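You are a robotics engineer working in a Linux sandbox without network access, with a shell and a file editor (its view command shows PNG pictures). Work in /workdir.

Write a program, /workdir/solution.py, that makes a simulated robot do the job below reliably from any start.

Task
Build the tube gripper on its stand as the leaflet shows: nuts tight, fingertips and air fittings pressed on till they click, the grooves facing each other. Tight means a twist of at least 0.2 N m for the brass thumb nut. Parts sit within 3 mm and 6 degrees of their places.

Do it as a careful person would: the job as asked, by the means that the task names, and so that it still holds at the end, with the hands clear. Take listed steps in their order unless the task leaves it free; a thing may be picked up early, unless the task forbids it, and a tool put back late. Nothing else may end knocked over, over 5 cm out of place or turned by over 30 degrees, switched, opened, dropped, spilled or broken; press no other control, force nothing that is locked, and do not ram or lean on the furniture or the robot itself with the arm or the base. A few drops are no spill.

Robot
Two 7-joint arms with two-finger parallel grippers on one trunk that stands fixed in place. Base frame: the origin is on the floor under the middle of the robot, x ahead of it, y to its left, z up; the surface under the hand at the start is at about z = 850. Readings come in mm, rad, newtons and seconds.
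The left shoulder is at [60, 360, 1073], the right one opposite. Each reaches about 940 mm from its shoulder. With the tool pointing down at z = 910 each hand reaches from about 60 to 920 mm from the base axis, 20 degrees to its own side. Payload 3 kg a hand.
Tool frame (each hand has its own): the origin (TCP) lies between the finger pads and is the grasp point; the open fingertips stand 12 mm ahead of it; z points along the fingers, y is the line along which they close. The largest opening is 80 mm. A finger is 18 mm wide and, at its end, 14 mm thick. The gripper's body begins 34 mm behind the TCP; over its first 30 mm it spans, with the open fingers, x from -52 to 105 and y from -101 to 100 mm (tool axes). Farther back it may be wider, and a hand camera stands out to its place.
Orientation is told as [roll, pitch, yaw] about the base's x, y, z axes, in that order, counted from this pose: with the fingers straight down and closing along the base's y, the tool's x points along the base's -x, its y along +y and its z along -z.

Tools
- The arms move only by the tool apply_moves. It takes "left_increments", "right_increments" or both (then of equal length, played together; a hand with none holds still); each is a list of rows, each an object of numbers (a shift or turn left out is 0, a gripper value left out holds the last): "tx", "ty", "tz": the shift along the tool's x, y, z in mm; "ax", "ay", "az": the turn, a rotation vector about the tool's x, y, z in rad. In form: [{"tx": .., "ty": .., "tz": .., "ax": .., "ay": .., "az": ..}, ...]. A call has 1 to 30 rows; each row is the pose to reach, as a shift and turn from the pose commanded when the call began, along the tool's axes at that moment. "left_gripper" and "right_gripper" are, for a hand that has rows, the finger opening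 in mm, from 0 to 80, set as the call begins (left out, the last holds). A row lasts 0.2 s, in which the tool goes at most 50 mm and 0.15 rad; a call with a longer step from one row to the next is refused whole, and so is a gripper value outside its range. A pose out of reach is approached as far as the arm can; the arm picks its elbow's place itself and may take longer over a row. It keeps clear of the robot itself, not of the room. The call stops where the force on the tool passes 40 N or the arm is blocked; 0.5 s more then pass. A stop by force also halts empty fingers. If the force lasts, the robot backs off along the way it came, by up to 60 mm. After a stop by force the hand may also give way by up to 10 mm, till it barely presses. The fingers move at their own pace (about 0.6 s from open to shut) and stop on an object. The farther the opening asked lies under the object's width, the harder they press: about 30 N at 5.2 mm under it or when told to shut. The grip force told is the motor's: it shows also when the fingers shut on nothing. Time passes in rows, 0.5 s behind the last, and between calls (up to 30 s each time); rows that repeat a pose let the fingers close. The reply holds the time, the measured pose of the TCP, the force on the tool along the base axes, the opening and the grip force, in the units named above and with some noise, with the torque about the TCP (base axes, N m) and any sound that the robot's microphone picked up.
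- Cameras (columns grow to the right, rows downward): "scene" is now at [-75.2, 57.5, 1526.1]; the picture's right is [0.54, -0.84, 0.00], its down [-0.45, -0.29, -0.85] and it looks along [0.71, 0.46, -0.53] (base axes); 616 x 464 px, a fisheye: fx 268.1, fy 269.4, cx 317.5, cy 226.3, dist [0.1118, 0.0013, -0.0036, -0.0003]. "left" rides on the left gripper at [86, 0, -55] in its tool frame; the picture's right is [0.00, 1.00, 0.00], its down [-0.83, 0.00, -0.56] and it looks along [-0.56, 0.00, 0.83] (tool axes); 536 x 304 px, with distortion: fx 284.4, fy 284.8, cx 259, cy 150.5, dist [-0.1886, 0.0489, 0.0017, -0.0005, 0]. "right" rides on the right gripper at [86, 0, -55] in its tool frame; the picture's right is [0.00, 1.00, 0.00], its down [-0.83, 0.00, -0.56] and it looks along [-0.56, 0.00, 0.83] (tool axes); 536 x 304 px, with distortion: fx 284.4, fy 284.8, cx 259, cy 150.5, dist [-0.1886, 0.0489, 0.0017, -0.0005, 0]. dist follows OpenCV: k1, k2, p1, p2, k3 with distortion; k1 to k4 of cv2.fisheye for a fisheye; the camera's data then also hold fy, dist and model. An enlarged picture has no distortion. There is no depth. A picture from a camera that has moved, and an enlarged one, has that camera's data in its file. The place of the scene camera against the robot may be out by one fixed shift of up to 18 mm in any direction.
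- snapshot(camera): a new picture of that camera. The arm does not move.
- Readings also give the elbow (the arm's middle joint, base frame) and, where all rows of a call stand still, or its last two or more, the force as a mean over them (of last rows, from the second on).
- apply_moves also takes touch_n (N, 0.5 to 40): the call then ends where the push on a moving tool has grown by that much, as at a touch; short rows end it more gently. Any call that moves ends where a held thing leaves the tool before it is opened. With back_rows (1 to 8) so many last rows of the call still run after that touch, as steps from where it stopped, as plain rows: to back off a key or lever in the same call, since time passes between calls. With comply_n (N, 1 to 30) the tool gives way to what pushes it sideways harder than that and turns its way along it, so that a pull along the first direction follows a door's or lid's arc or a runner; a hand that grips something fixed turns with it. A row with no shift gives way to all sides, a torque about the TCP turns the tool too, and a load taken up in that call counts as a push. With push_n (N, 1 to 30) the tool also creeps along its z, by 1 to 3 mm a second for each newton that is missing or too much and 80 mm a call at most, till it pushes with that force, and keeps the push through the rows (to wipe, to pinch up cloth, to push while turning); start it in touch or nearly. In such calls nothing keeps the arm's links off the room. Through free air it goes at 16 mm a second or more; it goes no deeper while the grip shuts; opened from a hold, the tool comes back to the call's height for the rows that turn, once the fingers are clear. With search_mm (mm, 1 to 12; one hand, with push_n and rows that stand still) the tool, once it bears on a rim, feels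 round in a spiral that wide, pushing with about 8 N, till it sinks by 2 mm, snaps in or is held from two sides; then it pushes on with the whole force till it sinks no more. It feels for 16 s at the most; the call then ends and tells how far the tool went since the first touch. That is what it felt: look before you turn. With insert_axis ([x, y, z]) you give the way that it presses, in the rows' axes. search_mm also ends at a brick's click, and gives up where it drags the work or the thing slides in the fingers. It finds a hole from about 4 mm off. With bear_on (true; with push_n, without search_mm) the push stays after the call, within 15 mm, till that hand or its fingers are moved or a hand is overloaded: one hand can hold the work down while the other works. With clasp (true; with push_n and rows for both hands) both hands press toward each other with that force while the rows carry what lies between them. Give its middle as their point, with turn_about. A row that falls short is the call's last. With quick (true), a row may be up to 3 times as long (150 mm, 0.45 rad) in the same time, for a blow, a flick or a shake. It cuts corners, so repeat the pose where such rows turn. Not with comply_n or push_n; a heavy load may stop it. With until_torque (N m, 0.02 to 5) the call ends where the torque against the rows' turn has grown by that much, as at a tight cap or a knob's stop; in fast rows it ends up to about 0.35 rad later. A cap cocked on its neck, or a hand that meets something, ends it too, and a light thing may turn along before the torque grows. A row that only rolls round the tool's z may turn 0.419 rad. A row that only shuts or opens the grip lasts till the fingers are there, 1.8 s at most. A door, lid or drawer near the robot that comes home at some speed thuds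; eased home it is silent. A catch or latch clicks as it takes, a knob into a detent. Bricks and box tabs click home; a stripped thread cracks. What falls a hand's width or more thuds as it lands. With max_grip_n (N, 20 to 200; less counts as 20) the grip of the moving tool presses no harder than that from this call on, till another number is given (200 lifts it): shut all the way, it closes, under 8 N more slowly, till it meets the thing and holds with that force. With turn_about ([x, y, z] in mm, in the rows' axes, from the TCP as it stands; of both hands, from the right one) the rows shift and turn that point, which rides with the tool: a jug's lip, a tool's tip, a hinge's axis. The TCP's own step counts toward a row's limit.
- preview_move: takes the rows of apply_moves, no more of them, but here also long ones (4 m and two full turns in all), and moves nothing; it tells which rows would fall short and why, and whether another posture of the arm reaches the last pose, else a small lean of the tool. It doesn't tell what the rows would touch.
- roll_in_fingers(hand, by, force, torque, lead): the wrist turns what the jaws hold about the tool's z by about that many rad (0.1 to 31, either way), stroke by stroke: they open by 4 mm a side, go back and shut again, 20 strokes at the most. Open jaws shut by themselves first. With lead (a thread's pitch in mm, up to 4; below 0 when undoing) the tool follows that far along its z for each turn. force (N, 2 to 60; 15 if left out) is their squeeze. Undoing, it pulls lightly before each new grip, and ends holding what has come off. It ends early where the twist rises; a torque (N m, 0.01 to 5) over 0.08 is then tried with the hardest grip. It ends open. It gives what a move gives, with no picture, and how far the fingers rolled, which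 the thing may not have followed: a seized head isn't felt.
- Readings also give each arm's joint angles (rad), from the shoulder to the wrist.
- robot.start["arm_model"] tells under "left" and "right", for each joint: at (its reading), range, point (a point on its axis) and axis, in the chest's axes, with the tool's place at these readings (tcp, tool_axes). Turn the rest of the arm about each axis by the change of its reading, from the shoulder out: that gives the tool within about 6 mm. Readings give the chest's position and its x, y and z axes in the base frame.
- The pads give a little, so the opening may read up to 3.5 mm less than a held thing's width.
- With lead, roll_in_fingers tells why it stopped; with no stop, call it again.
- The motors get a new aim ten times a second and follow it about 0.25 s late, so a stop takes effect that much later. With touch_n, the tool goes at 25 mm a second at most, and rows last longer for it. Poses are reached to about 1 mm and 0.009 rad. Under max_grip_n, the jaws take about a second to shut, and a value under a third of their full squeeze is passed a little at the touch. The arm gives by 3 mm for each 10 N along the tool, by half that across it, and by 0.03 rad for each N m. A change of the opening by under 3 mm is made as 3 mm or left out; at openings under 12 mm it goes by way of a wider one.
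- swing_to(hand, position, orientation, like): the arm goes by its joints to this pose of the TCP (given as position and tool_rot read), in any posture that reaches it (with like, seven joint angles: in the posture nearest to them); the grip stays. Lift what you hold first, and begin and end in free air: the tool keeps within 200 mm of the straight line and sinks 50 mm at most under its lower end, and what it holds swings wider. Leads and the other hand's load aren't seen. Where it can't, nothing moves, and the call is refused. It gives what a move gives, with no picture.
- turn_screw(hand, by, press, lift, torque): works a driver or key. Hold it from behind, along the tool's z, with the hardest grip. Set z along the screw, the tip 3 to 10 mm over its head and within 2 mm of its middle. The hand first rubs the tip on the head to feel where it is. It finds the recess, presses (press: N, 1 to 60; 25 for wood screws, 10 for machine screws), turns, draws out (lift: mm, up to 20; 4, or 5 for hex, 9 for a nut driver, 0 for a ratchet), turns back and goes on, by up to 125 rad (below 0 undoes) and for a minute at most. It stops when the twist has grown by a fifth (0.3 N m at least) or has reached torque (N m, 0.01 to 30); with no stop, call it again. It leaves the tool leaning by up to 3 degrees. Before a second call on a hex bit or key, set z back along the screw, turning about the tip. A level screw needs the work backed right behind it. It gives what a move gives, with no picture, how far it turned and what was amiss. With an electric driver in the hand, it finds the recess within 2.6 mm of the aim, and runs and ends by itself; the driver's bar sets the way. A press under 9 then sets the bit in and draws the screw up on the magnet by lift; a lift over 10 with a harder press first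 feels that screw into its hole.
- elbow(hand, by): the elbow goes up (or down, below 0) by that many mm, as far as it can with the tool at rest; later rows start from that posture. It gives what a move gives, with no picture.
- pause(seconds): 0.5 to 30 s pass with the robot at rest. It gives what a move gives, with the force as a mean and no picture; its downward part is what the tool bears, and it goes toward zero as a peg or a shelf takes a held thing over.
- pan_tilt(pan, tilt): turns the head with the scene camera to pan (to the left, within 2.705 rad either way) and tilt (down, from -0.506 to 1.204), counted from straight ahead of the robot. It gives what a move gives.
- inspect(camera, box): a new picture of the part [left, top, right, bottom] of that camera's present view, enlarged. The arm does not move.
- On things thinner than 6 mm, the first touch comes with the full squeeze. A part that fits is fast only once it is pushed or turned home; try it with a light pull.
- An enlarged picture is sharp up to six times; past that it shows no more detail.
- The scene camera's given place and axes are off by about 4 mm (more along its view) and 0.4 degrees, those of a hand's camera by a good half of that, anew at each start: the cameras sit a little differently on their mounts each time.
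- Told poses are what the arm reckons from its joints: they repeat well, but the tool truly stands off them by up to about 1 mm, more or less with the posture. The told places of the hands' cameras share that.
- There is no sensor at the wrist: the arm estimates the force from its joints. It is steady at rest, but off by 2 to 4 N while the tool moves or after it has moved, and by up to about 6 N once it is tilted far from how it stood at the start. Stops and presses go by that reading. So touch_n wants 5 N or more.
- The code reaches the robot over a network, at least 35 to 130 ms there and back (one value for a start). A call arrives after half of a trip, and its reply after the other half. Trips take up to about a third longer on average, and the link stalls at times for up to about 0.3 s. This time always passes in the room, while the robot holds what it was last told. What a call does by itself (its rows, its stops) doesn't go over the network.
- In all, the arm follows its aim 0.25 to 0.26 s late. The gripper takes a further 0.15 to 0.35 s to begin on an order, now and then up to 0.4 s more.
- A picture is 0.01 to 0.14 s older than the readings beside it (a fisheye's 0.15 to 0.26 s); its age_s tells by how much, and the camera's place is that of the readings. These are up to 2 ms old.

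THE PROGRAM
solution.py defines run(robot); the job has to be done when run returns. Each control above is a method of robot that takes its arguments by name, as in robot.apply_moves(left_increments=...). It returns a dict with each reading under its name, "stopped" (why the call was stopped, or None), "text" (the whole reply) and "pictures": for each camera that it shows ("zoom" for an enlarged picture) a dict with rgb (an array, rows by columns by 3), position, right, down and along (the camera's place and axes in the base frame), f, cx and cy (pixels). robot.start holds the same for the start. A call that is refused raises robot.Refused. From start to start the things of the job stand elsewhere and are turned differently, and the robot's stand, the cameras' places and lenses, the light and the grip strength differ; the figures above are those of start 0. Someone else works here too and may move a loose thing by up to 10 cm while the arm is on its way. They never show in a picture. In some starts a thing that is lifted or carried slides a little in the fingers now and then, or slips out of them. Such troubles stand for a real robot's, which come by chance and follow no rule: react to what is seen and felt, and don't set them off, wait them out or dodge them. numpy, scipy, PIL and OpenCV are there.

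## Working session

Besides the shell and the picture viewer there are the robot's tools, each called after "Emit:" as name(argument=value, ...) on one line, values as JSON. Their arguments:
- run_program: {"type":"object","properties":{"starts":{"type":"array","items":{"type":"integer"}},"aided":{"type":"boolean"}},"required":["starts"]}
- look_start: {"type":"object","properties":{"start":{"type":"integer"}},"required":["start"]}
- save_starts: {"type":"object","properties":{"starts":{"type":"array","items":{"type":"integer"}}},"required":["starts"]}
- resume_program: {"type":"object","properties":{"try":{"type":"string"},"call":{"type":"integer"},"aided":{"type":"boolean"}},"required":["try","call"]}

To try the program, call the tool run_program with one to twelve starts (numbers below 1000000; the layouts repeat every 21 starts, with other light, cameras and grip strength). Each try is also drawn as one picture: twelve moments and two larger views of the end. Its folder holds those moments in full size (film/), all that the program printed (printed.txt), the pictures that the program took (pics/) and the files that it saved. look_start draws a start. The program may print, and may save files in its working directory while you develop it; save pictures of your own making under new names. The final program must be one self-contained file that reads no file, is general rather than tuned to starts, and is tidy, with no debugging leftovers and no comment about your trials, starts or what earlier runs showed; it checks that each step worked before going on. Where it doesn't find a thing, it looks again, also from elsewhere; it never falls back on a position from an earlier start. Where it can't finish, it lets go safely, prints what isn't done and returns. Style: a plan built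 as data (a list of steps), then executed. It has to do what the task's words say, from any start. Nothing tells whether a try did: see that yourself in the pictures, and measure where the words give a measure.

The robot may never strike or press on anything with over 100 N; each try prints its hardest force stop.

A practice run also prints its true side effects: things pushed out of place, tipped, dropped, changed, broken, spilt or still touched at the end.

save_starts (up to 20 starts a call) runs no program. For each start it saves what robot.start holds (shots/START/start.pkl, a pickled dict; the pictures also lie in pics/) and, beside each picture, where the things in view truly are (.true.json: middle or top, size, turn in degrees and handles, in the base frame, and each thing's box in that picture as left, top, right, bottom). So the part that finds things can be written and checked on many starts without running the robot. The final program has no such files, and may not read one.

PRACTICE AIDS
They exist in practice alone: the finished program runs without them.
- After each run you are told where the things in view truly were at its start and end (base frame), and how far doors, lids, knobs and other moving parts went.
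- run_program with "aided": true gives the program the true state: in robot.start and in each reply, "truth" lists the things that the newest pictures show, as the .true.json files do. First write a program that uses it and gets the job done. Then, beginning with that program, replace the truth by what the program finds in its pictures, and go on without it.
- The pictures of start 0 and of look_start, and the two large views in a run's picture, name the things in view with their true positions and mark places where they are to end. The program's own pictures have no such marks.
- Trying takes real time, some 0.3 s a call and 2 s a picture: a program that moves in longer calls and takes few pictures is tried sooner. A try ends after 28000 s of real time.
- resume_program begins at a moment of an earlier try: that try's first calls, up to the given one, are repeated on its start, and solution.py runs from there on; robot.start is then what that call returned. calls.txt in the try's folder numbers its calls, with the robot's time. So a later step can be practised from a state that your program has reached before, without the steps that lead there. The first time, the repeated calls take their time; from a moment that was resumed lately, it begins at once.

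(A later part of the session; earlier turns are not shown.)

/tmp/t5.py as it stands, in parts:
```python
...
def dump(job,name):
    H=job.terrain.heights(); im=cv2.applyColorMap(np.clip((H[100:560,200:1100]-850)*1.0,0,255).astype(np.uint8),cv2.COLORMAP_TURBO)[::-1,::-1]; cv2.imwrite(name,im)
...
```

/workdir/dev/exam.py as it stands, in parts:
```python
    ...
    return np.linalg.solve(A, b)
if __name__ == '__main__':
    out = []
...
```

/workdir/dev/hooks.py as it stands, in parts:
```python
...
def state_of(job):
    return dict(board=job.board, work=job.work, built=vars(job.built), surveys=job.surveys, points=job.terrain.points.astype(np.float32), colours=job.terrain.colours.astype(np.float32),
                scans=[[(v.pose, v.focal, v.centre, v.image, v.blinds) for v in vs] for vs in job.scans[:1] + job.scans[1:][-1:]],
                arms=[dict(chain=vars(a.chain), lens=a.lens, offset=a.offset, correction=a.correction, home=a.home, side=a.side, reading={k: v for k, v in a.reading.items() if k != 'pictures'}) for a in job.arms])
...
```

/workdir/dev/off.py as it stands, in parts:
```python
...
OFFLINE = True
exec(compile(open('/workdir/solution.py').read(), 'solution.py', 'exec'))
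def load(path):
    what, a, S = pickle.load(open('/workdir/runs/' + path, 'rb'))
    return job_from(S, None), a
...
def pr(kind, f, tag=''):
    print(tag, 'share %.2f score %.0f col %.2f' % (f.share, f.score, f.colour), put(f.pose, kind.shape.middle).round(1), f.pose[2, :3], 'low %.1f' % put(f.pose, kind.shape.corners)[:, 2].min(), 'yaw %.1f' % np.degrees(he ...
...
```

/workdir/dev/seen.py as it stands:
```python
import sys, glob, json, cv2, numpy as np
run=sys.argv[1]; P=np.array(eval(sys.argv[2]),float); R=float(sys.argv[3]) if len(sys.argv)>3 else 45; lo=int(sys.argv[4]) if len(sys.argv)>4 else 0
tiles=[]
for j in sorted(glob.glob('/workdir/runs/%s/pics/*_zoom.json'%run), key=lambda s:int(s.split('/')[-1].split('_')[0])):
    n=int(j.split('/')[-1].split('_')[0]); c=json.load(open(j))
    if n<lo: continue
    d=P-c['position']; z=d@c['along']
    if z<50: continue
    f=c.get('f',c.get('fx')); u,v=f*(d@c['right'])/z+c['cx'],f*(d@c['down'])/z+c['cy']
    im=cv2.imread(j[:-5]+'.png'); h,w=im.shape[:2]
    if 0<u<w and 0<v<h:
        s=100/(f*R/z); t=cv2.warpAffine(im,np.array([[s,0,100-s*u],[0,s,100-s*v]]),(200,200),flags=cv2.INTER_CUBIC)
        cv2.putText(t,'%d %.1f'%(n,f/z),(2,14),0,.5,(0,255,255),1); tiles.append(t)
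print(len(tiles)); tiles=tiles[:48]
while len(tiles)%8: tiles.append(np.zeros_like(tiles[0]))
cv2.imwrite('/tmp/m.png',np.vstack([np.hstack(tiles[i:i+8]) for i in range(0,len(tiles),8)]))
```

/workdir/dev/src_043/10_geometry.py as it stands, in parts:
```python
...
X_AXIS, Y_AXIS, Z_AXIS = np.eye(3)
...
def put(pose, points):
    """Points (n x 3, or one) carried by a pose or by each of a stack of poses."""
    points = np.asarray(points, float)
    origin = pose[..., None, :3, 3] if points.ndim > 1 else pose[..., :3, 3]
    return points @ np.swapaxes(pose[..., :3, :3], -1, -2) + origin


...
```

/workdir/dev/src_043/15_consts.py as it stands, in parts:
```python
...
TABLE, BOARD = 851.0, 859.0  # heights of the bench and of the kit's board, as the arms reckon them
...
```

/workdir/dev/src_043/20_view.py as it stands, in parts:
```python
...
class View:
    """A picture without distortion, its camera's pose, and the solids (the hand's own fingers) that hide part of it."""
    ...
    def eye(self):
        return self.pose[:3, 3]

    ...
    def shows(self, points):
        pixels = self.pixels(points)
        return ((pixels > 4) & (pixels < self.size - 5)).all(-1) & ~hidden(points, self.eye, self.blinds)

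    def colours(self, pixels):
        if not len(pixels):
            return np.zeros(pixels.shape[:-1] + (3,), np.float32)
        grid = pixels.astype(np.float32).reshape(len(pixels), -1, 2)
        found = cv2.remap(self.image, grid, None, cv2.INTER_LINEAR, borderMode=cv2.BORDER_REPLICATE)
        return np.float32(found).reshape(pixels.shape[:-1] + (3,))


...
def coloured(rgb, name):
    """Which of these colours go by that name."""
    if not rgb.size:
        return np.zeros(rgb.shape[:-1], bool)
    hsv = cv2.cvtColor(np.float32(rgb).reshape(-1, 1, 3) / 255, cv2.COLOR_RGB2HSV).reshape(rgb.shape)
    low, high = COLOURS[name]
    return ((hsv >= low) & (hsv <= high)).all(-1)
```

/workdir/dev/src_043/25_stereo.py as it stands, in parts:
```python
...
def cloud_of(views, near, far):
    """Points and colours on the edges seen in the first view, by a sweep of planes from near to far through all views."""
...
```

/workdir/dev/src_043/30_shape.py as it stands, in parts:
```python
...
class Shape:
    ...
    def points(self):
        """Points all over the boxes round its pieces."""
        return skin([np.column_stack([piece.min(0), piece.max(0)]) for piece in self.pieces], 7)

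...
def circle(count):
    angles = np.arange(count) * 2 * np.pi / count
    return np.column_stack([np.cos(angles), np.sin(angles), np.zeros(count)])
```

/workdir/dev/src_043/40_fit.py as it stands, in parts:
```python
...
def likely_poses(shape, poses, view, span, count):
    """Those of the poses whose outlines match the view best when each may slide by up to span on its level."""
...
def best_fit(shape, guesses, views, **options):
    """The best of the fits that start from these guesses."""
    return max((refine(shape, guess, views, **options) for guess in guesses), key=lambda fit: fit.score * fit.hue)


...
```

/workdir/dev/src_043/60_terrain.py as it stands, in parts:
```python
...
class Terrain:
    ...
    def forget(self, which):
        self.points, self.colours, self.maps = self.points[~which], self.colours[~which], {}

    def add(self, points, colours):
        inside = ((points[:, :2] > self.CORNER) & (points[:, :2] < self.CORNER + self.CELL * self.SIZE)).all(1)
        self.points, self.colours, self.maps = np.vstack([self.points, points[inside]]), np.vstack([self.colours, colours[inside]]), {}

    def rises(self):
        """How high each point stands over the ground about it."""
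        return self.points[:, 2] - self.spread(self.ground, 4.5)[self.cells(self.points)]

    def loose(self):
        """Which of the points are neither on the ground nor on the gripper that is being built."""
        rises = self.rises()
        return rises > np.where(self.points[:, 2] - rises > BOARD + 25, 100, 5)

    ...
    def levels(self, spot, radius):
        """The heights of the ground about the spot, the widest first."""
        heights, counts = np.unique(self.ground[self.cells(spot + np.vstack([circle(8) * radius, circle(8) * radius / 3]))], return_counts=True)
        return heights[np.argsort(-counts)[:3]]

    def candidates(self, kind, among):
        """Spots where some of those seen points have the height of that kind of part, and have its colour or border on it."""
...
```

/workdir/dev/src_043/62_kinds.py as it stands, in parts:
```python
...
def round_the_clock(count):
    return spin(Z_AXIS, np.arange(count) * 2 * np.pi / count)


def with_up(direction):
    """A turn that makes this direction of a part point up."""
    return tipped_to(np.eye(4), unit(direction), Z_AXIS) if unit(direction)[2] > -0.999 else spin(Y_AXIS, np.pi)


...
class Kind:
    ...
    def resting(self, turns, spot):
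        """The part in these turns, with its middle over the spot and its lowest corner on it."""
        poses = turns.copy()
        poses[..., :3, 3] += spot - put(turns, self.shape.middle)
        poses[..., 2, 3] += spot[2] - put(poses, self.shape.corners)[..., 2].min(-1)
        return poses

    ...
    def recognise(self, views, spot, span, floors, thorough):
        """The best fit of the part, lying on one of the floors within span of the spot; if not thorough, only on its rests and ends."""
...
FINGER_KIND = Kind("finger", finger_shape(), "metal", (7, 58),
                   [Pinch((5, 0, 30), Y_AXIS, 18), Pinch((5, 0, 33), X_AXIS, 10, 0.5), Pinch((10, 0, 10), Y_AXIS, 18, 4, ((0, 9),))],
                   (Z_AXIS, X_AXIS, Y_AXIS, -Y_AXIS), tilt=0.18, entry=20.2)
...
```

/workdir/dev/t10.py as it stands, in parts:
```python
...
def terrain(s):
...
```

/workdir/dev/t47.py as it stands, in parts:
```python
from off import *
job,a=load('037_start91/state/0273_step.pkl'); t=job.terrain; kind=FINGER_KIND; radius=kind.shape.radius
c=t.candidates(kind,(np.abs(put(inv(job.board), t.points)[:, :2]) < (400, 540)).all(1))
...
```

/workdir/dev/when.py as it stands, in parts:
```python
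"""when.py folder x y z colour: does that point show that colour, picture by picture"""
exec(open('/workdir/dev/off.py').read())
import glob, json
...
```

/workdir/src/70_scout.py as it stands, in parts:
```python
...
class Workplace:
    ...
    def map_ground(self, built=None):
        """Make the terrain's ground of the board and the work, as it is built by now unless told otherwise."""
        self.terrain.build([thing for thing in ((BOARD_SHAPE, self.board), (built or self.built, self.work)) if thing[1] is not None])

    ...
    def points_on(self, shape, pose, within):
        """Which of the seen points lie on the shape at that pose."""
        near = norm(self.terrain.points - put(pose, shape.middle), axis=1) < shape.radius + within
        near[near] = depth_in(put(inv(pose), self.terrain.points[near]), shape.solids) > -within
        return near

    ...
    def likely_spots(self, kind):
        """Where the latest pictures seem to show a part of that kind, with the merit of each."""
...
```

View /tmp/m.png

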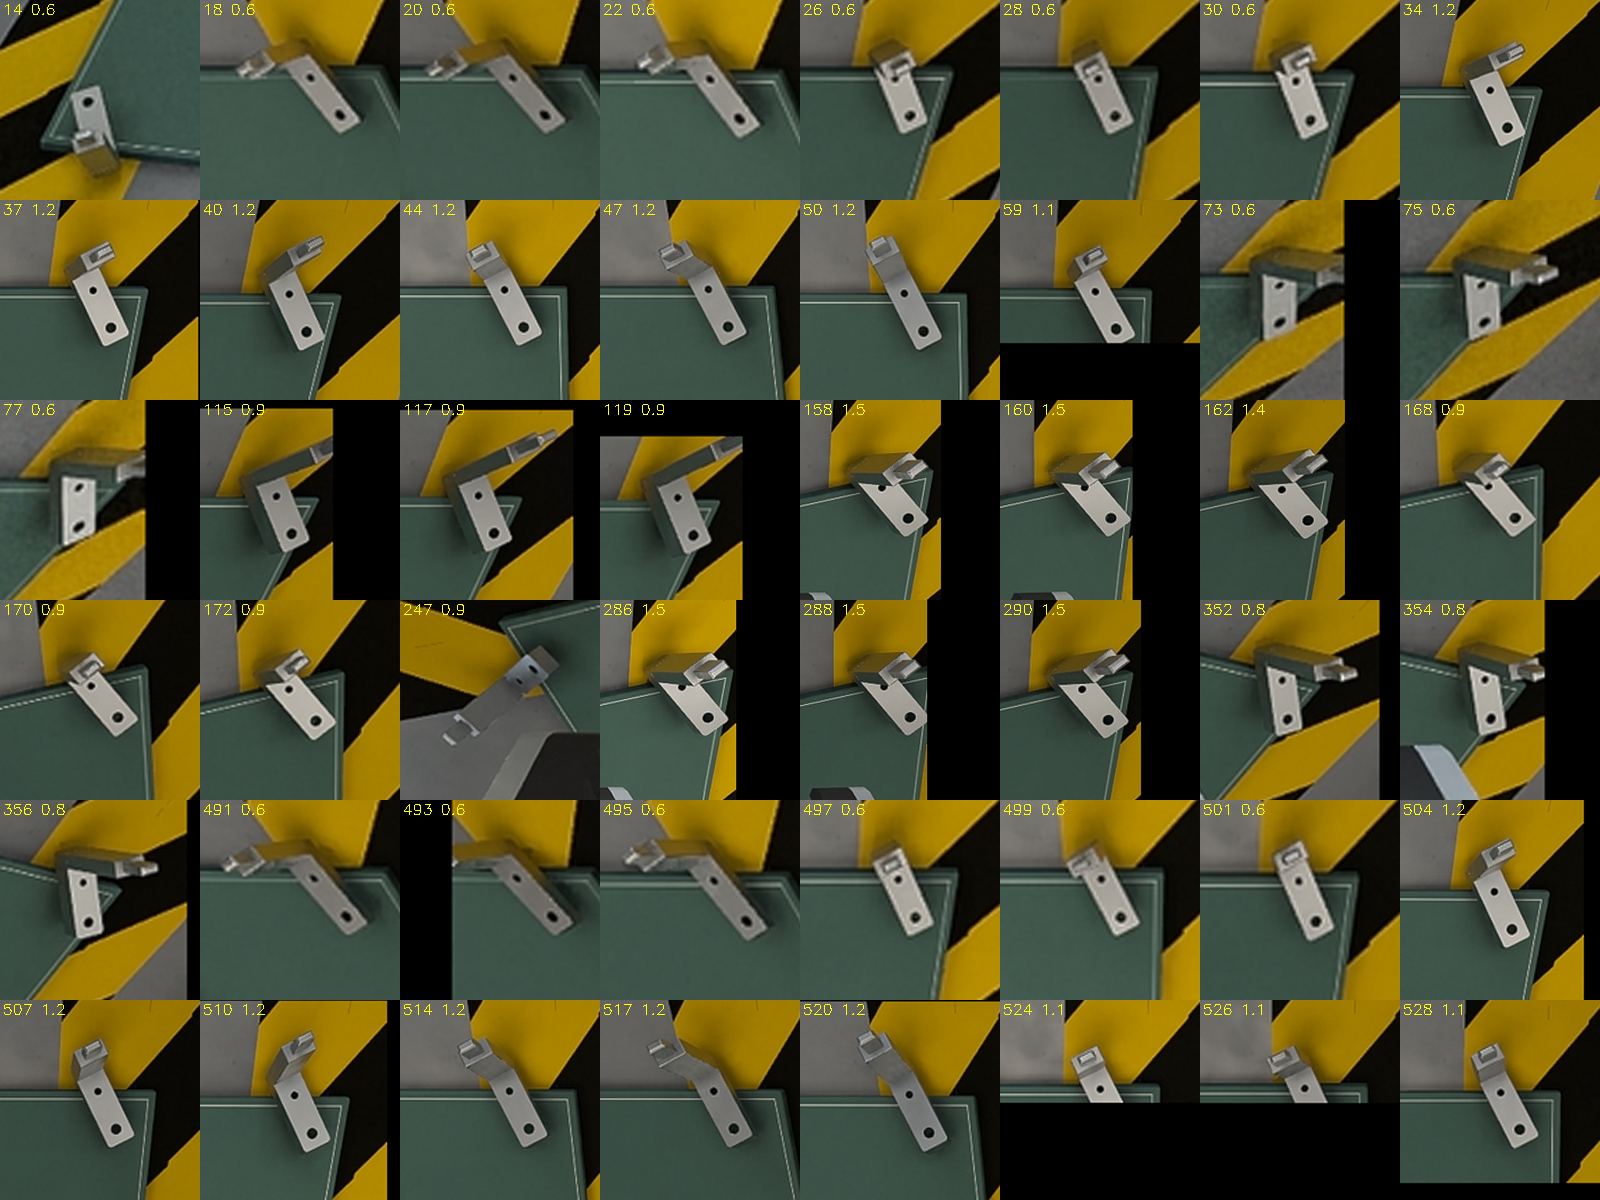

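```bash
cd /workdir; python build.py >/dev/null; cp solution.py /tmp/devbuild.py; cp dev/final_047.py solution.py; sed -i "s#/workdir/solution.py#/tmp/devbuild.py#" dev/off.py; cat src/40_fit.py; sed -n 1,30p src/20_view.py; cat runs/047_start154/pics/034_zoom.json; ls runs/047_start154/pics/*_zoom.json | sed 's/.*\///;s/_.*//' | sort -n | head -60 | tr '\n' ' '; ls runs/045_start62/state runs/040_start133/state runs/037_start91/state runs/038_start112/state | tr '\n' ' '
```

```text
# ---------------------------------------------------------------- finding a shape's pose in pictures

FINE = (2, 1.3, 0.9, 0.6, 0.5, 0.4)  # reaches for a pose that is nearly known


@dataclass
class Fit:
    pose: np.ndarray
    share: float
    score: float
    colour: float

    @property
    def hue(self):
        """A factor for the right colours, which highlights may hide in part."""
        return min(1, self.colour / 0.5)

    @property
    def sure(self):
        return self.share > 0.55


def edge_matches(shape, pose, view, reach):
    """For each edge point in sight: the point, its sideways direction, how far off (mm) the picture's edge lies, how sure that is, and its length."""
    points, pieces, shown = shape.outline(put(inv(pose), view.eye))
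    points, pieces = put(pose, points[shown]), pieces[shown] @ pose[:3, :3].T
    shown = view.shows(points)
    points, pieces = points[shown], pieces[shown]
    pixels, scale = view.pixels(points), view.scale(points)
    run = view.pixels(points + pieces / 2) - view.pixels(points - pieces / 2)
    ahead = unit(run)
    across = ahead[:, ::-1] * (-1, 1)
    steps = np.arange(-reach - 1, reach + 1.1, 0.5)
    grid = pixels[:, None, None] + steps[:, None, None] * across[:, None, None] + np.array([[-1.5], [0], [1.5]]) * ahead[:, None, None]
    strips = np.sqrt(view.colours(grid) + 15) * 22
    profile = strips.mean(2)
    slope = norm(profile[:, 2:] - profile[:, :-2], axis=-1)
    slope = np.maximum(slope - norm(strips[:, 1:-1, 2] - strips[:, 1:-1, 0], axis=-1) * 0.4, 0)
    peaks = (slope[:, 1:-1] >= slope[:, :-2]) & (slope[:, 1:-1] > slope[:, 2:])
    merit = peaks * slope[:, 1:-1] / (slope[:, 1:-1] + 12) * np.exp(-(steps[2:-2] / reach) ** 2 * 1.4)
    best, index = merit.argmax(1) + 1, np.arange(len(points))
    before, at, after = (slope[index, best + step] for step in (-1, 0, 1))
    offset = steps[1:-1][best] + np.clip(0.25 * (before - after) / np.minimum(before - 2 * at + after, -1e-6), -0.3, 0.3)
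    depthward = -(across * (pixels - view.centre)).sum(1) / view.focal
    sideways = np.column_stack([across, depthward]) @ view.pose[:3, :3].T
    sure = np.clip((at - 1.5) / 4, 0, 1) * (merit.max(1) > 0)
    return points, sideways, offset / scale, sure, norm(run, axis=1) / scale, scale


def refine(shape, pose, views, slack=(8, 8, 8, 0.3, 0.3, 0.3), reaches=(3, 2, 1.3, 0.9, 0.6, 0.5), axes=np.eye(3), play=0.01):
    """The fit in which the shape's edges lie on those in the views.

    slack: how far the given pose may be off, in mm and rad along and about the axes; reaches: how far (mm) each round looks for edges;
    play: how far (mm) each view may be shifted against the others.
    """
    stiffness = np.diag(1 / np.square([*slack, *[play] * 3 * len(views)]))
    change = np.zeros(len(stiffness))
    shifts = change[6:].reshape(-1, 3)
    for reach in reaches:
        pivot = put(pose, shape.middle)
        found = [edge_matches(shape, own, view, float(np.clip(round(reach * view.scale(pivot)), 2, 30)))
                 for own, view in zip(moved(pose, shifts), views)]
        points, sideways, offset, sure, length, scale = map(np.concatenate, zip(*found))
        jacobian = np.hstack([sideways @ axes, np.cross(points - pivot, sideways) @ axes, block_diag(*(matches[1] for matches in found))])
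        spread = np.maximum(0.3 * reach, 0.6 / scale)
        step = np.zeros_like(change)
        for _ in range(4):
            weight = 0.1 * sure * length / (spread ** 2 + (offset - jacobian @ step) ** 2)
            step = np.linalg.solve((jacobian.T * weight) @ jacobian + stiffness, (jacobian.T * weight) @ offset - stiffness @ change)
        change += step
        pose = frame(pivot + axes @ step[:3], axes @ step[3:6]) @ moved(pose, -pivot)
    return Fit(pose, *evidence(shape, moved(pose, shifts), views))


def evidence(shape, poses, views):
    """How well each view bears its pose out: the share of edge found, the found less the missing length (mm), and the share of right colours."""
    found = [edge_matches(shape, pose, view, 4.0) for pose, view in zip(poses, views)]
    _, _, offset, sure, length, scale = map(np.concatenate, zip(*found))
    support = sure * np.exp(-(offset / (0.25 + 0.8 / scale)) ** 2)
    right = [np.zeros(0)]
    for (pose, view), (name, spots) in product(zip(poses, views), shape.paints):
        spots = put(pose, spots[~hidden(spots, put(inv(pose), view.eye), shape.solids)])
        right.append(coloured(view.colours(view.pixels(spots[view.shows(spots)])), name))
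    right = np.concatenate(right)
    return support @ length / max(length.sum(), 22 * len(views)), (support - 0.4) @ length / len(views), (right.sum() + 0.5) / (len(right) + 0.5)


def likely_poses(shape, poses, view, span, count):
    """Those of the poses whose outlines match the view best when each may slide by up to span on its level."""
    poses = poses.copy()
    middle = put(poses, shape.middle).mean(0)
    grain = shape.radius / 24
    zoom, shift = 1 / (grain * view.scale(middle)), int(span / grain) + 1
    half = 40 + shift
    origin = view.pixels(middle) - half / zoom
    image = cv2.GaussianBlur(np.sqrt(np.float32(view.image) + 15) * 22, (0, 0), 0.45 / zoom)
    image = cv2.warpAffine(image, np.column_stack([zoom * np.eye(2), -zoom * origin]), (2 * half, 2 * half), borderMode=cv2.BORDER_REPLICATE)
    slopes = np.stack([cv2.Sobel(image, -1, 1, 0), cv2.Sobel(image, -1, 0, 1)], -1) / 8
    whole = np.square(slopes).sum((2, 3)) + 1e-6
    maps = []
    for across in circle(24)[:12, :2]:
        part = np.square(slopes @ across).sum(2)
        answer = np.float32((part / whole) ** 5 * part / (part + 6))
        answer = cv2.GaussianBlur(cv2.dilate(answer, np.ones((2, 2))), (0, 0), 0.9)
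        maps.append(answer - 0.6 * cv2.blur(answer, (15, 15)) - 0.15)
    windows = sliding_window_view(np.float32(maps), (2 * shift + 1,) * 2, axis=(1, 2))
    scores = []
    for some in np.array_split(poses, len(poses) // 100 + 1):
        points, pieces, shown = shape.outline(put(inv(some), view.eye))
        pixels = view.pixels(put(some, points))
        runs = view.pixels(put(some, points + pieces)) - pixels
        bins = np.round(np.arctan2(runs[..., 0], -runs[..., 1]) * 12 / np.pi).astype(int) % 12
        cells = np.clip(np.round((pixels - origin) * zoom).astype(int) - shift, 0, windows.shape[1] - 1)
        for pose, seen, length, way, cell in zip(some, shown, np.float32(norm(runs, axis=-1)), bins, cells):
            table = np.tensordot(length[seen], windows[way[seen], cell[seen, 1], cell[seen, 0]], 1)
            scores.append(table.max())
            slide = np.array(np.unravel_index(table.argmax(), table.shape))[::-1] - shift
            centre = put(pose, shape.middle)
            pose[:3, 3] += view.on_level(view.pixels(centre) + slide / zoom, centre[2]) - centre
    return poses[np.argsort(scores)[::-1][:count]]


def best_fit(shape, guesses, views, **options):
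    """The best of the fits that start from these guesses."""
    return max((refine(shape, guess, views, **options) for guess in guesses), key=lambda fit: fit.score * fit.hue)


def nudged(shape, pose, shifts=(), turns=()):
    """The pose, and the poses got by each of these shifts and turns about the shape's middle, either way."""
    pivot = put(pose, shape.middle)
    steps = [frame(pivot + side * np.array(shift)) for shift in shifts for side in (-1, 1)]
    steps += [frame(pivot, side * np.array(turn)) for turn in turns for side in (-1, 1)]
    return [pose] + [step @ moved(pose, -pivot) for step in steps]
# ---------------------------------------------------------------- pictures

class View:
    """A picture without distortion, its camera's pose, and the solids (the hand's own fingers) that hide part of it."""

    def __init__(self, picture, correction=np.eye(4), blinds=()):
        self.pose = from_axes(picture["right"], picture["down"], picture["along"], picture["position"]) @ correction
        self.focal, self.centre = picture["f"], np.array([picture["cx"], picture["cy"]])
        self.size = np.array(picture["rgb"].shape[1::-1])
        self.image = cv2.GaussianBlur(np.uint8(picture["rgb"]), (0, 0), 0.7)
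        self.blinds = blinds

    @property
    def eye(self):
        return self.pose[:3, 3]

    def pixels(self, points):
        local = (points - self.eye) @ self.pose[:3, :3]
        return self.focal * local[..., :2] / np.maximum(local[..., 2:], 1) + self.centre

    def scale(self, points):
        """Pixels to the millimetre at these points."""
        return self.focal / np.maximum((points - self.eye) @ self.pose[:3, 2], 1)

    def rays(self, pixels):
        return (pixels - self.centre) / self.focal @ self.pose[:3, :2].T + self.pose[:3, 2]

    def on_level(self, pixels, height):
        rays = self.rays(pixels)
        return self.eye + rays * ((height - self.eye[2]) / rays[..., 2])[..., None]
{"position": [488.6, 175.4, 1203.7], "right": [0.0015, 1.0, 0.0013], "down": [0.8789, -0.002, 0.4771], "along": [0.4771, 0.0004, -0.8789], "f": 384.2, "cx": 263.8, "cy": 237.0, "age_s": 0.023}007 008 011 012 014 018 020 022 026 028 030 034 035 037 038 040 041 044 045 047 048 050 051 055 057 059 066 068 070 073 075 077 081 082 084 085 087 088 091 092 094 095 097 098 102 104 106 114 115 117 119 122 134 135 137 139 141 145 147 149 runs/037_start91/state: 0106_step.pkl 0140_step.pkl 0159_step.pkl 0176_step.pkl 0205_over.pkl 0209_step.pkl 0269_over.pkl 0273_step.pkl 0333_nomove.pkl 0508_over.pkl 0512_step.pkl 0544_over.pkl 0681_step.pkl 0738_over.pkl 0871_step.pkl 0902_over.pkl 0918_step.pkl 0976_over.pkl 0991_step.pkl 1045_over.pkl 1064_step.pkl 1160_over.pkl 1179_step.pkl 1207_over.pkl 1211_step.pkl 1238_over.pkl  runs/038_start112/state: 0104_step.pkl 0122_step.pkl 0144_step.pkl 0161_step.pkl 0190_over.pkl 0194_step.pkl 0254_over.pkl 0258_step.pkl 0628_stuck.pkl  runs/040_start133/state: 0106_step.pkl 0149_step.pkl 0166_step.pkl 0188_step.pkl 0205_step.pkl 0220_nomove.pkl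 0251_over.pkl 0255_step.pkl 0313_over.pkl 0318_step.pkl 0362_over.pkl 0423_over.pkl 0427_step.pkl 0484_over.pkl 0621_step.pkl 0680_over.pkl 0815_step.pkl 0866_over.pkl 0882_step.pkl 0938_over.pkl 0953_step.pkl 1009_over.pkl 1028_step.pkl 1108_over.pkl 1128_step.pkl 1156_over.pkl 1160_step.pkl 1189_over.pkl  runs/045_start62/state: 0104_step.pkl 0121_step.pkl 0138_step.pkl 0167_over.pkl 0171_step.pkl 0196_over.pkl 0200_step.pkl 0243_nomove.pkl 0423_over.pkl 0427_step.pkl 0454_over.pkl 0610_step.pkl 0639_over.pkl 0776_step.pkl 0806_over.pkl 0820_step.pkl 0849_over.pkl 0864_step.pkl 0926_over.pkl 0945_step.pkl 1172_over.pkl 1190_step.pkl 1245_over.pkl 1250_step.pkl 1347_over.pkl 
```

```bash
cd /workdir; cat > dev/tilt.py <<'E'
exec(open('/workdir/dev/off.py').read())
import json, time
def pic(n):
    c=json.load(open('/workdir/runs/047_start154/pics/%03d_zoom.json'%n)); c['rgb']=cv2.imread('/workdir/runs/047_start154/pics/%03d_zoom.png'%n)[...,::-1]
    return View(c)
def rebuilt(groups):
    job,_=load('040_start133/state/0318_step.pkl')
    job.terrain.forget(np.ones(len(job.terrain.points),bool)); first=[]
    for g,low in groups:
        views=[pic(n) for n in g]; h=views[0].eye[2]-TABLE
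        p,c=cloud_of(views,.45*h,3*h); job.terrain.add(p[p[:,2]>low],c[p[:,2]>low])
        if not low: first.append(views[0])
    job.scans=[first]; job.map_ground(); return job
import glob
have=sorted(int(f.split('/')[-1].split('_')[0]) for f in glob.glob('/workdir/runs/047_start154/pics/*_zoom.json'))
def groups(lo):
    n=[k for k in have if k>=lo][:42]; out=[]
    for a in (n[:21],n[21:]):
        out+=[(a[0:3],TABLE+45),(a[3:6],TABLE+45),(a[6:12:2],0),(a[7:12:2],0),(a[12:18:2],0),(a[13:18:2],0),(a[18:21],0)]
    return out
if __name__=='__main__':
    for lo in (18,491,643):
        job=rebuilt(groups(lo)); pickle.dump(('x',(),state_of(job)),open('/workdir/runs/047_start154/re_%d.pkl'%lo,'wb'))
        t=time.time(); spots=job.terrain.candidates(FINGER_KIND,(np.abs(put(inv(job.board), job.terrain.points)[:, :2]) < (400, 540)).all(1))
        print(lo,len(spots),[s.round() for s in spots if norm(s[:2]-(582,334))<60])
        r=job.likely_spots(FINGER_KIND); r.sort(key=lambda e:-e[0]); print([(i,round(m,2),p.round()) for i,(m,p) in enumerate(r) if norm(p[:2]-(582,334))<60],time.time()-t)
        P=job.terrain.points; near=(norm(P[:,:2]-(582,334),axis=1)<35)&(job.terrain.rises()>7); print('pts',near.sum(),coloured(job.terrain.colours[near],'metal').sum())
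E
time python dev/tilt.py
```

```text
18 52 [array([580., 339., 880.])]
   0     0s likely finger [(0.6, [549.0, 177.0]), (0.54, [552.0, 177.0]), (0.33, [563.0, 4.0]), (0.31, [809.0, 324.0])]
[(19, np.float64(0.18), array([580., 339., 880.]))] 25.000719785690308
pts 871 567
491 49 [array([580., 338., 884.])]
   0     0s likely finger [(0.4, [560.0, -125.0]), (0.28, [641.0, -313.0]), (0.28, [580.0, 338.0]), (0.25, [885.0, 481.0])]
[(2, np.float64(0.28), array([580., 338., 884.]))] 23.126476764678955
pts 1496 1092
643 47 [array([581., 337., 883.])]
   0     0s likely finger [(0.37, [553.0, -102.0]), (0.35, [645.0, -314.0]), (0.23, [741.0, 540.0]), (0.23, [871.0, 63.0])]
[(11, np.float64(0.17), array([581., 337., 883.]))] 20.790966033935547
pts 1311 870
real	1m45.635s
user	1m46.139s
sys	0m0.236s
```

```bash
cd /workdir; cat > dev/tilt2.py <<'E'
exec(open('/workdir/dev/off.py').read())
import time
CASES=[('047_start154/re_18.pkl',(582,334)),('047_start154/re_491.pkl',(582,334)),('047_start154/re_643.pkl',(582,334)),('045_start62/state/0200_step.pkl',(529,376)),
('040_start133/state/0318_step.pkl',(582,334)),('037_start91/state/0273_step.pkl',(582,334)),('038_start112/state/0258_step.pkl',(582,334))]
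kind=FINGER_KIND; shape=kind.shape; radius=shape.radius
for path,true in CASES[int(sys.argv[1])::2]:
    job,_=load(path); points=job.terrain.points; loose=job.terrain.loose()
    spots=job.terrain.candidates(kind,(np.abs(put(inv(job.board), points)[:, :2]) < (400, 540)).all(1))
    for spot in [s for s in spots if norm(s[:2]-true)<25]:
        ring = spot + 0.6 * radius * circle(4)
        scans = [[view for view in views if view.shows(ring).sum() > 2] for views in job.scans]
        views = [views for views in scans if views][-1][:3]; floors=job.terrain.levels(spot,radius)[:2]; span=.7*radius+3
        print(path,spot.round(),floors,len(views))
        options = dict(reaches=np.array([2.5, 1.8, 1.2, 0.8, 0.6]) * max(1, shape.radius / 30), play=0.4 + shape.radius / 100)
        def rep(tag,fit,t):
            middle = put(fit.pose, shape.middle); about = loose & (norm(points[:, :2] - middle[:2], axis=1) < 1.3 * radius)
            alone = (job.points_on(shape, fit.pose, 6)[about].sum() + 1) / (about.sum() + 1)
            pr(kind,fit,'   %s alone %.2f t %.1f'%(tag,alone,time.time()-t))
        t=time.time(); rep('old',kind.recognise(views,spot,span,floors,False),t)
        for n,tilt,cnt in ((4,.3,3),(8,.3,3)):
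            t=time.time(); turns=np.concatenate([round_the_clock(36)@with_up(up) for up in Z_AXIS+tilt*circle(n)])
            g=np.concatenate([likely_poses(shape,kind.resting(turns,np.append(spot[:2],f)),views[0],span,cnt) for f in floors[:2]])
            rep('tilt %d %.2f'%(n,tilt),best_fit(shape,g,views,**options),t)
E
(python dev/tilt2.py 0 > /tmp/a.txt 2>&1 &  python dev/tilt2.py 1 > /tmp/b.txt 2>&1; wait); cat /tmp/a.txt /tmp/b.txt
```

```text
047_start154/re_18.pkl [580. 339. 880.] [851.   859.01] 2
   old alone 0.14 t 0.6 share 0.37 score -9 col 1.00 [588.5 345.5 874.3] [-0.03 -0.08  1.  ] low 845.8 yaw 35.2
   tilt 4 0.30 alone 0.76 t 0.2 share 0.81 score 145 col 1.00 [578.4 337.2 888.6] [ 0.35 -0.18  0.92] low 852.7 yaw 28.8
   tilt 8 0.30 alone 0.76 t 0.4 share 0.81 score 145 col 1.00 [578.4 337.2 888.7] [ 0.36 -0.18  0.92] low 852.8 yaw 28.8
047_start154/re_643.pkl [581. 337. 883.] [851.   859.01] 2
   old alone 0.17 t 0.6 share 0.33 score -25 col 1.00 [581.7 365.4 858. ] [-0.06 -1.   -0.01] low 848.1 yaw 28.7
   tilt 4 0.30 alone 0.98 t 0.3 share 0.81 score 152 col 1.00 [578.8 337.  888.6] [ 0.36 -0.16  0.92] low 852.6 yaw 28.3
   tilt 8 0.30 alone 0.98 t 0.4 share 0.81 score 151 col 1.00 [578.8 337.  888.6] [ 0.36 -0.16  0.92] low 852.7 yaw 28.4
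040_start133/state/0318_step.pkl [585. 332. 883.] [859.01 851.  ] 2
   old alone 0.41 t 0.7 share 0.36 score -15 col 1.00 [590.3 336.2 886. ] [ 0.01 -0.05  1.  ] low 858.2 yaw 34.9
   tilt 4 0.30 alone 1.00 t 0.3 share 0.78 score 144 col 1.00 [582.1 333.5 887.8] [ 0.35 -0.18  0.92] low 851.9 yaw 29.0
   tilt 8 0.30 alone 0.99 t 0.4 share 0.71 score 112 col 1.00 [582.8 332.5 886.9] [ 0.34 -0.13  0.93] low 851.4 yaw 29.3
038_start112/state/0258_step.pkl [583. 333. 879.] [851.] 3
   old alone 0.32 t 0.4 share 0.36 score -14 col 1.00 [585.1 340.3 860.4] [ 0.18 -0.98 -0.02] low 846.4 yaw 30.2
   tilt 4 0.30 alone 0.81 t 0.2 share 0.59 score 60 col 1.00 [584.9 331.2 887.3] [ 0.29 -0.07  0.95] low 853.0 yaw 29.3
   tilt 8 0.30 alone 0.83 t 0.2 share 0.69 score 98 col 1.00 [583.3 333.3 888.3] [ 0.31 -0.19  0.93] low 853.2 yaw 28.7
047_start154/re_491.pkl [580. 338. 884.] [851.   859.01] 2
   old alone 0.40 t 0.6 share 0.43 score 11 col 1.00 [588.3 337.8 886.9] [-0.    0.08  1.  ] low 859.3 yaw 31.6
   tilt 4 0.30 alone 0.97 t 0.3 share 0.70 score 106 col 1.00 [578.5 337.3 888.5] [ 0.36 -0.17  0.92] low 852.5 yaw 28.7
   tilt 8 0.30 alone 0.97 t 0.4 share 0.70 score 106 col 1.00 [578.6 337.3 888.1] [ 0.36 -0.17  0.92] low 852.1 yaw 28.3
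045_start62/state/0200_step.pkl [531. 376. 878.] [851.   859.04] 2
   old alone 0.40 t 0.6 share 0.38 score -9 col 1.00 [548.  383.6 879.8] [-0.05 -0.15  0.99] low 850.5 yaw -142.0
   tilt 4 0.30 alone 1.00 t 0.3 share 0.76 score 126 col 1.00 [529.  375.  884.3] [ 0.28 -0.18  0.94] low 849.7 yaw 35.1
   tilt 8 0.30 alone 1.00 t 0.4 share 0.76 score 124 col 1.00 [528.8 375.  884.8] [ 0.27 -0.18  0.94] low 850.3 yaw 35.1
037_start91/state/0273_step.pkl [583. 335. 882.] [859.01 851.  ] 2
   old alone 0.73 t 0.7 share 0.33 score -23 col 1.00 [587.2 333.5 887.1] [ 1.   -0.01 -0.07] low 858.4 yaw -158.8
   tilt 4 0.30 alone 0.98 t 0.3 share 0.75 score 132 col 1.00 [582.1 334.6 888.3] [ 0.35 -0.17  0.92] low 852.4 yaw 28.5
   tilt 8 0.30 alone 0.96 t 0.4 share 0.56 score 55 col 1.00 [584.  333.7 887.8] [ 0.29 -0.1   0.95] low 853.5 yaw 29.5
```

```bash
cd /workdir; python - <<'E'
import cv2,glob,numpy as np
fs=sorted(glob.glob('runs/047_start154/film/*.png')); print(fs)
t=[]
for f in fs:
    im=cv2.imread(f); c=cv2.resize(im[130:260,170:330],None,fx=2.5,fy=2.5,interpolation=cv2.INTER_CUBIC); cv2.putText(c,f.split('/')[-1],(2,14),0,.5,(0,255,255),1); t.append(c)
cv2.imwrite('/tmp/f.png',np.vstack([np.hstack(t[i:i+4]) for i in (0,4,8)]))
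E
python dev/seen.py 047_start154 "(900,430,900)" 150 0
```

```text
['runs/047_start154/film/00_0s.png', 'runs/047_start154/film/01_41s.png', 'runs/047_start154/film/02_87s.png', 'runs/047_start154/film/03_164s.png', 'runs/047_start154/film/04_261s.png', 'runs/047_start154/film/05_369s.png', 'runs/047_start154/film/06_482s.png', 'runs/047_start154/film/07_672s.png', 'runs/047_start154/film/08_968s.png', 'runs/047_start154/film/09_1226s.png', 'runs/047_start154/film/10_1446s.png', 'runs/047_start154/film/11_1631s.png']
79
```

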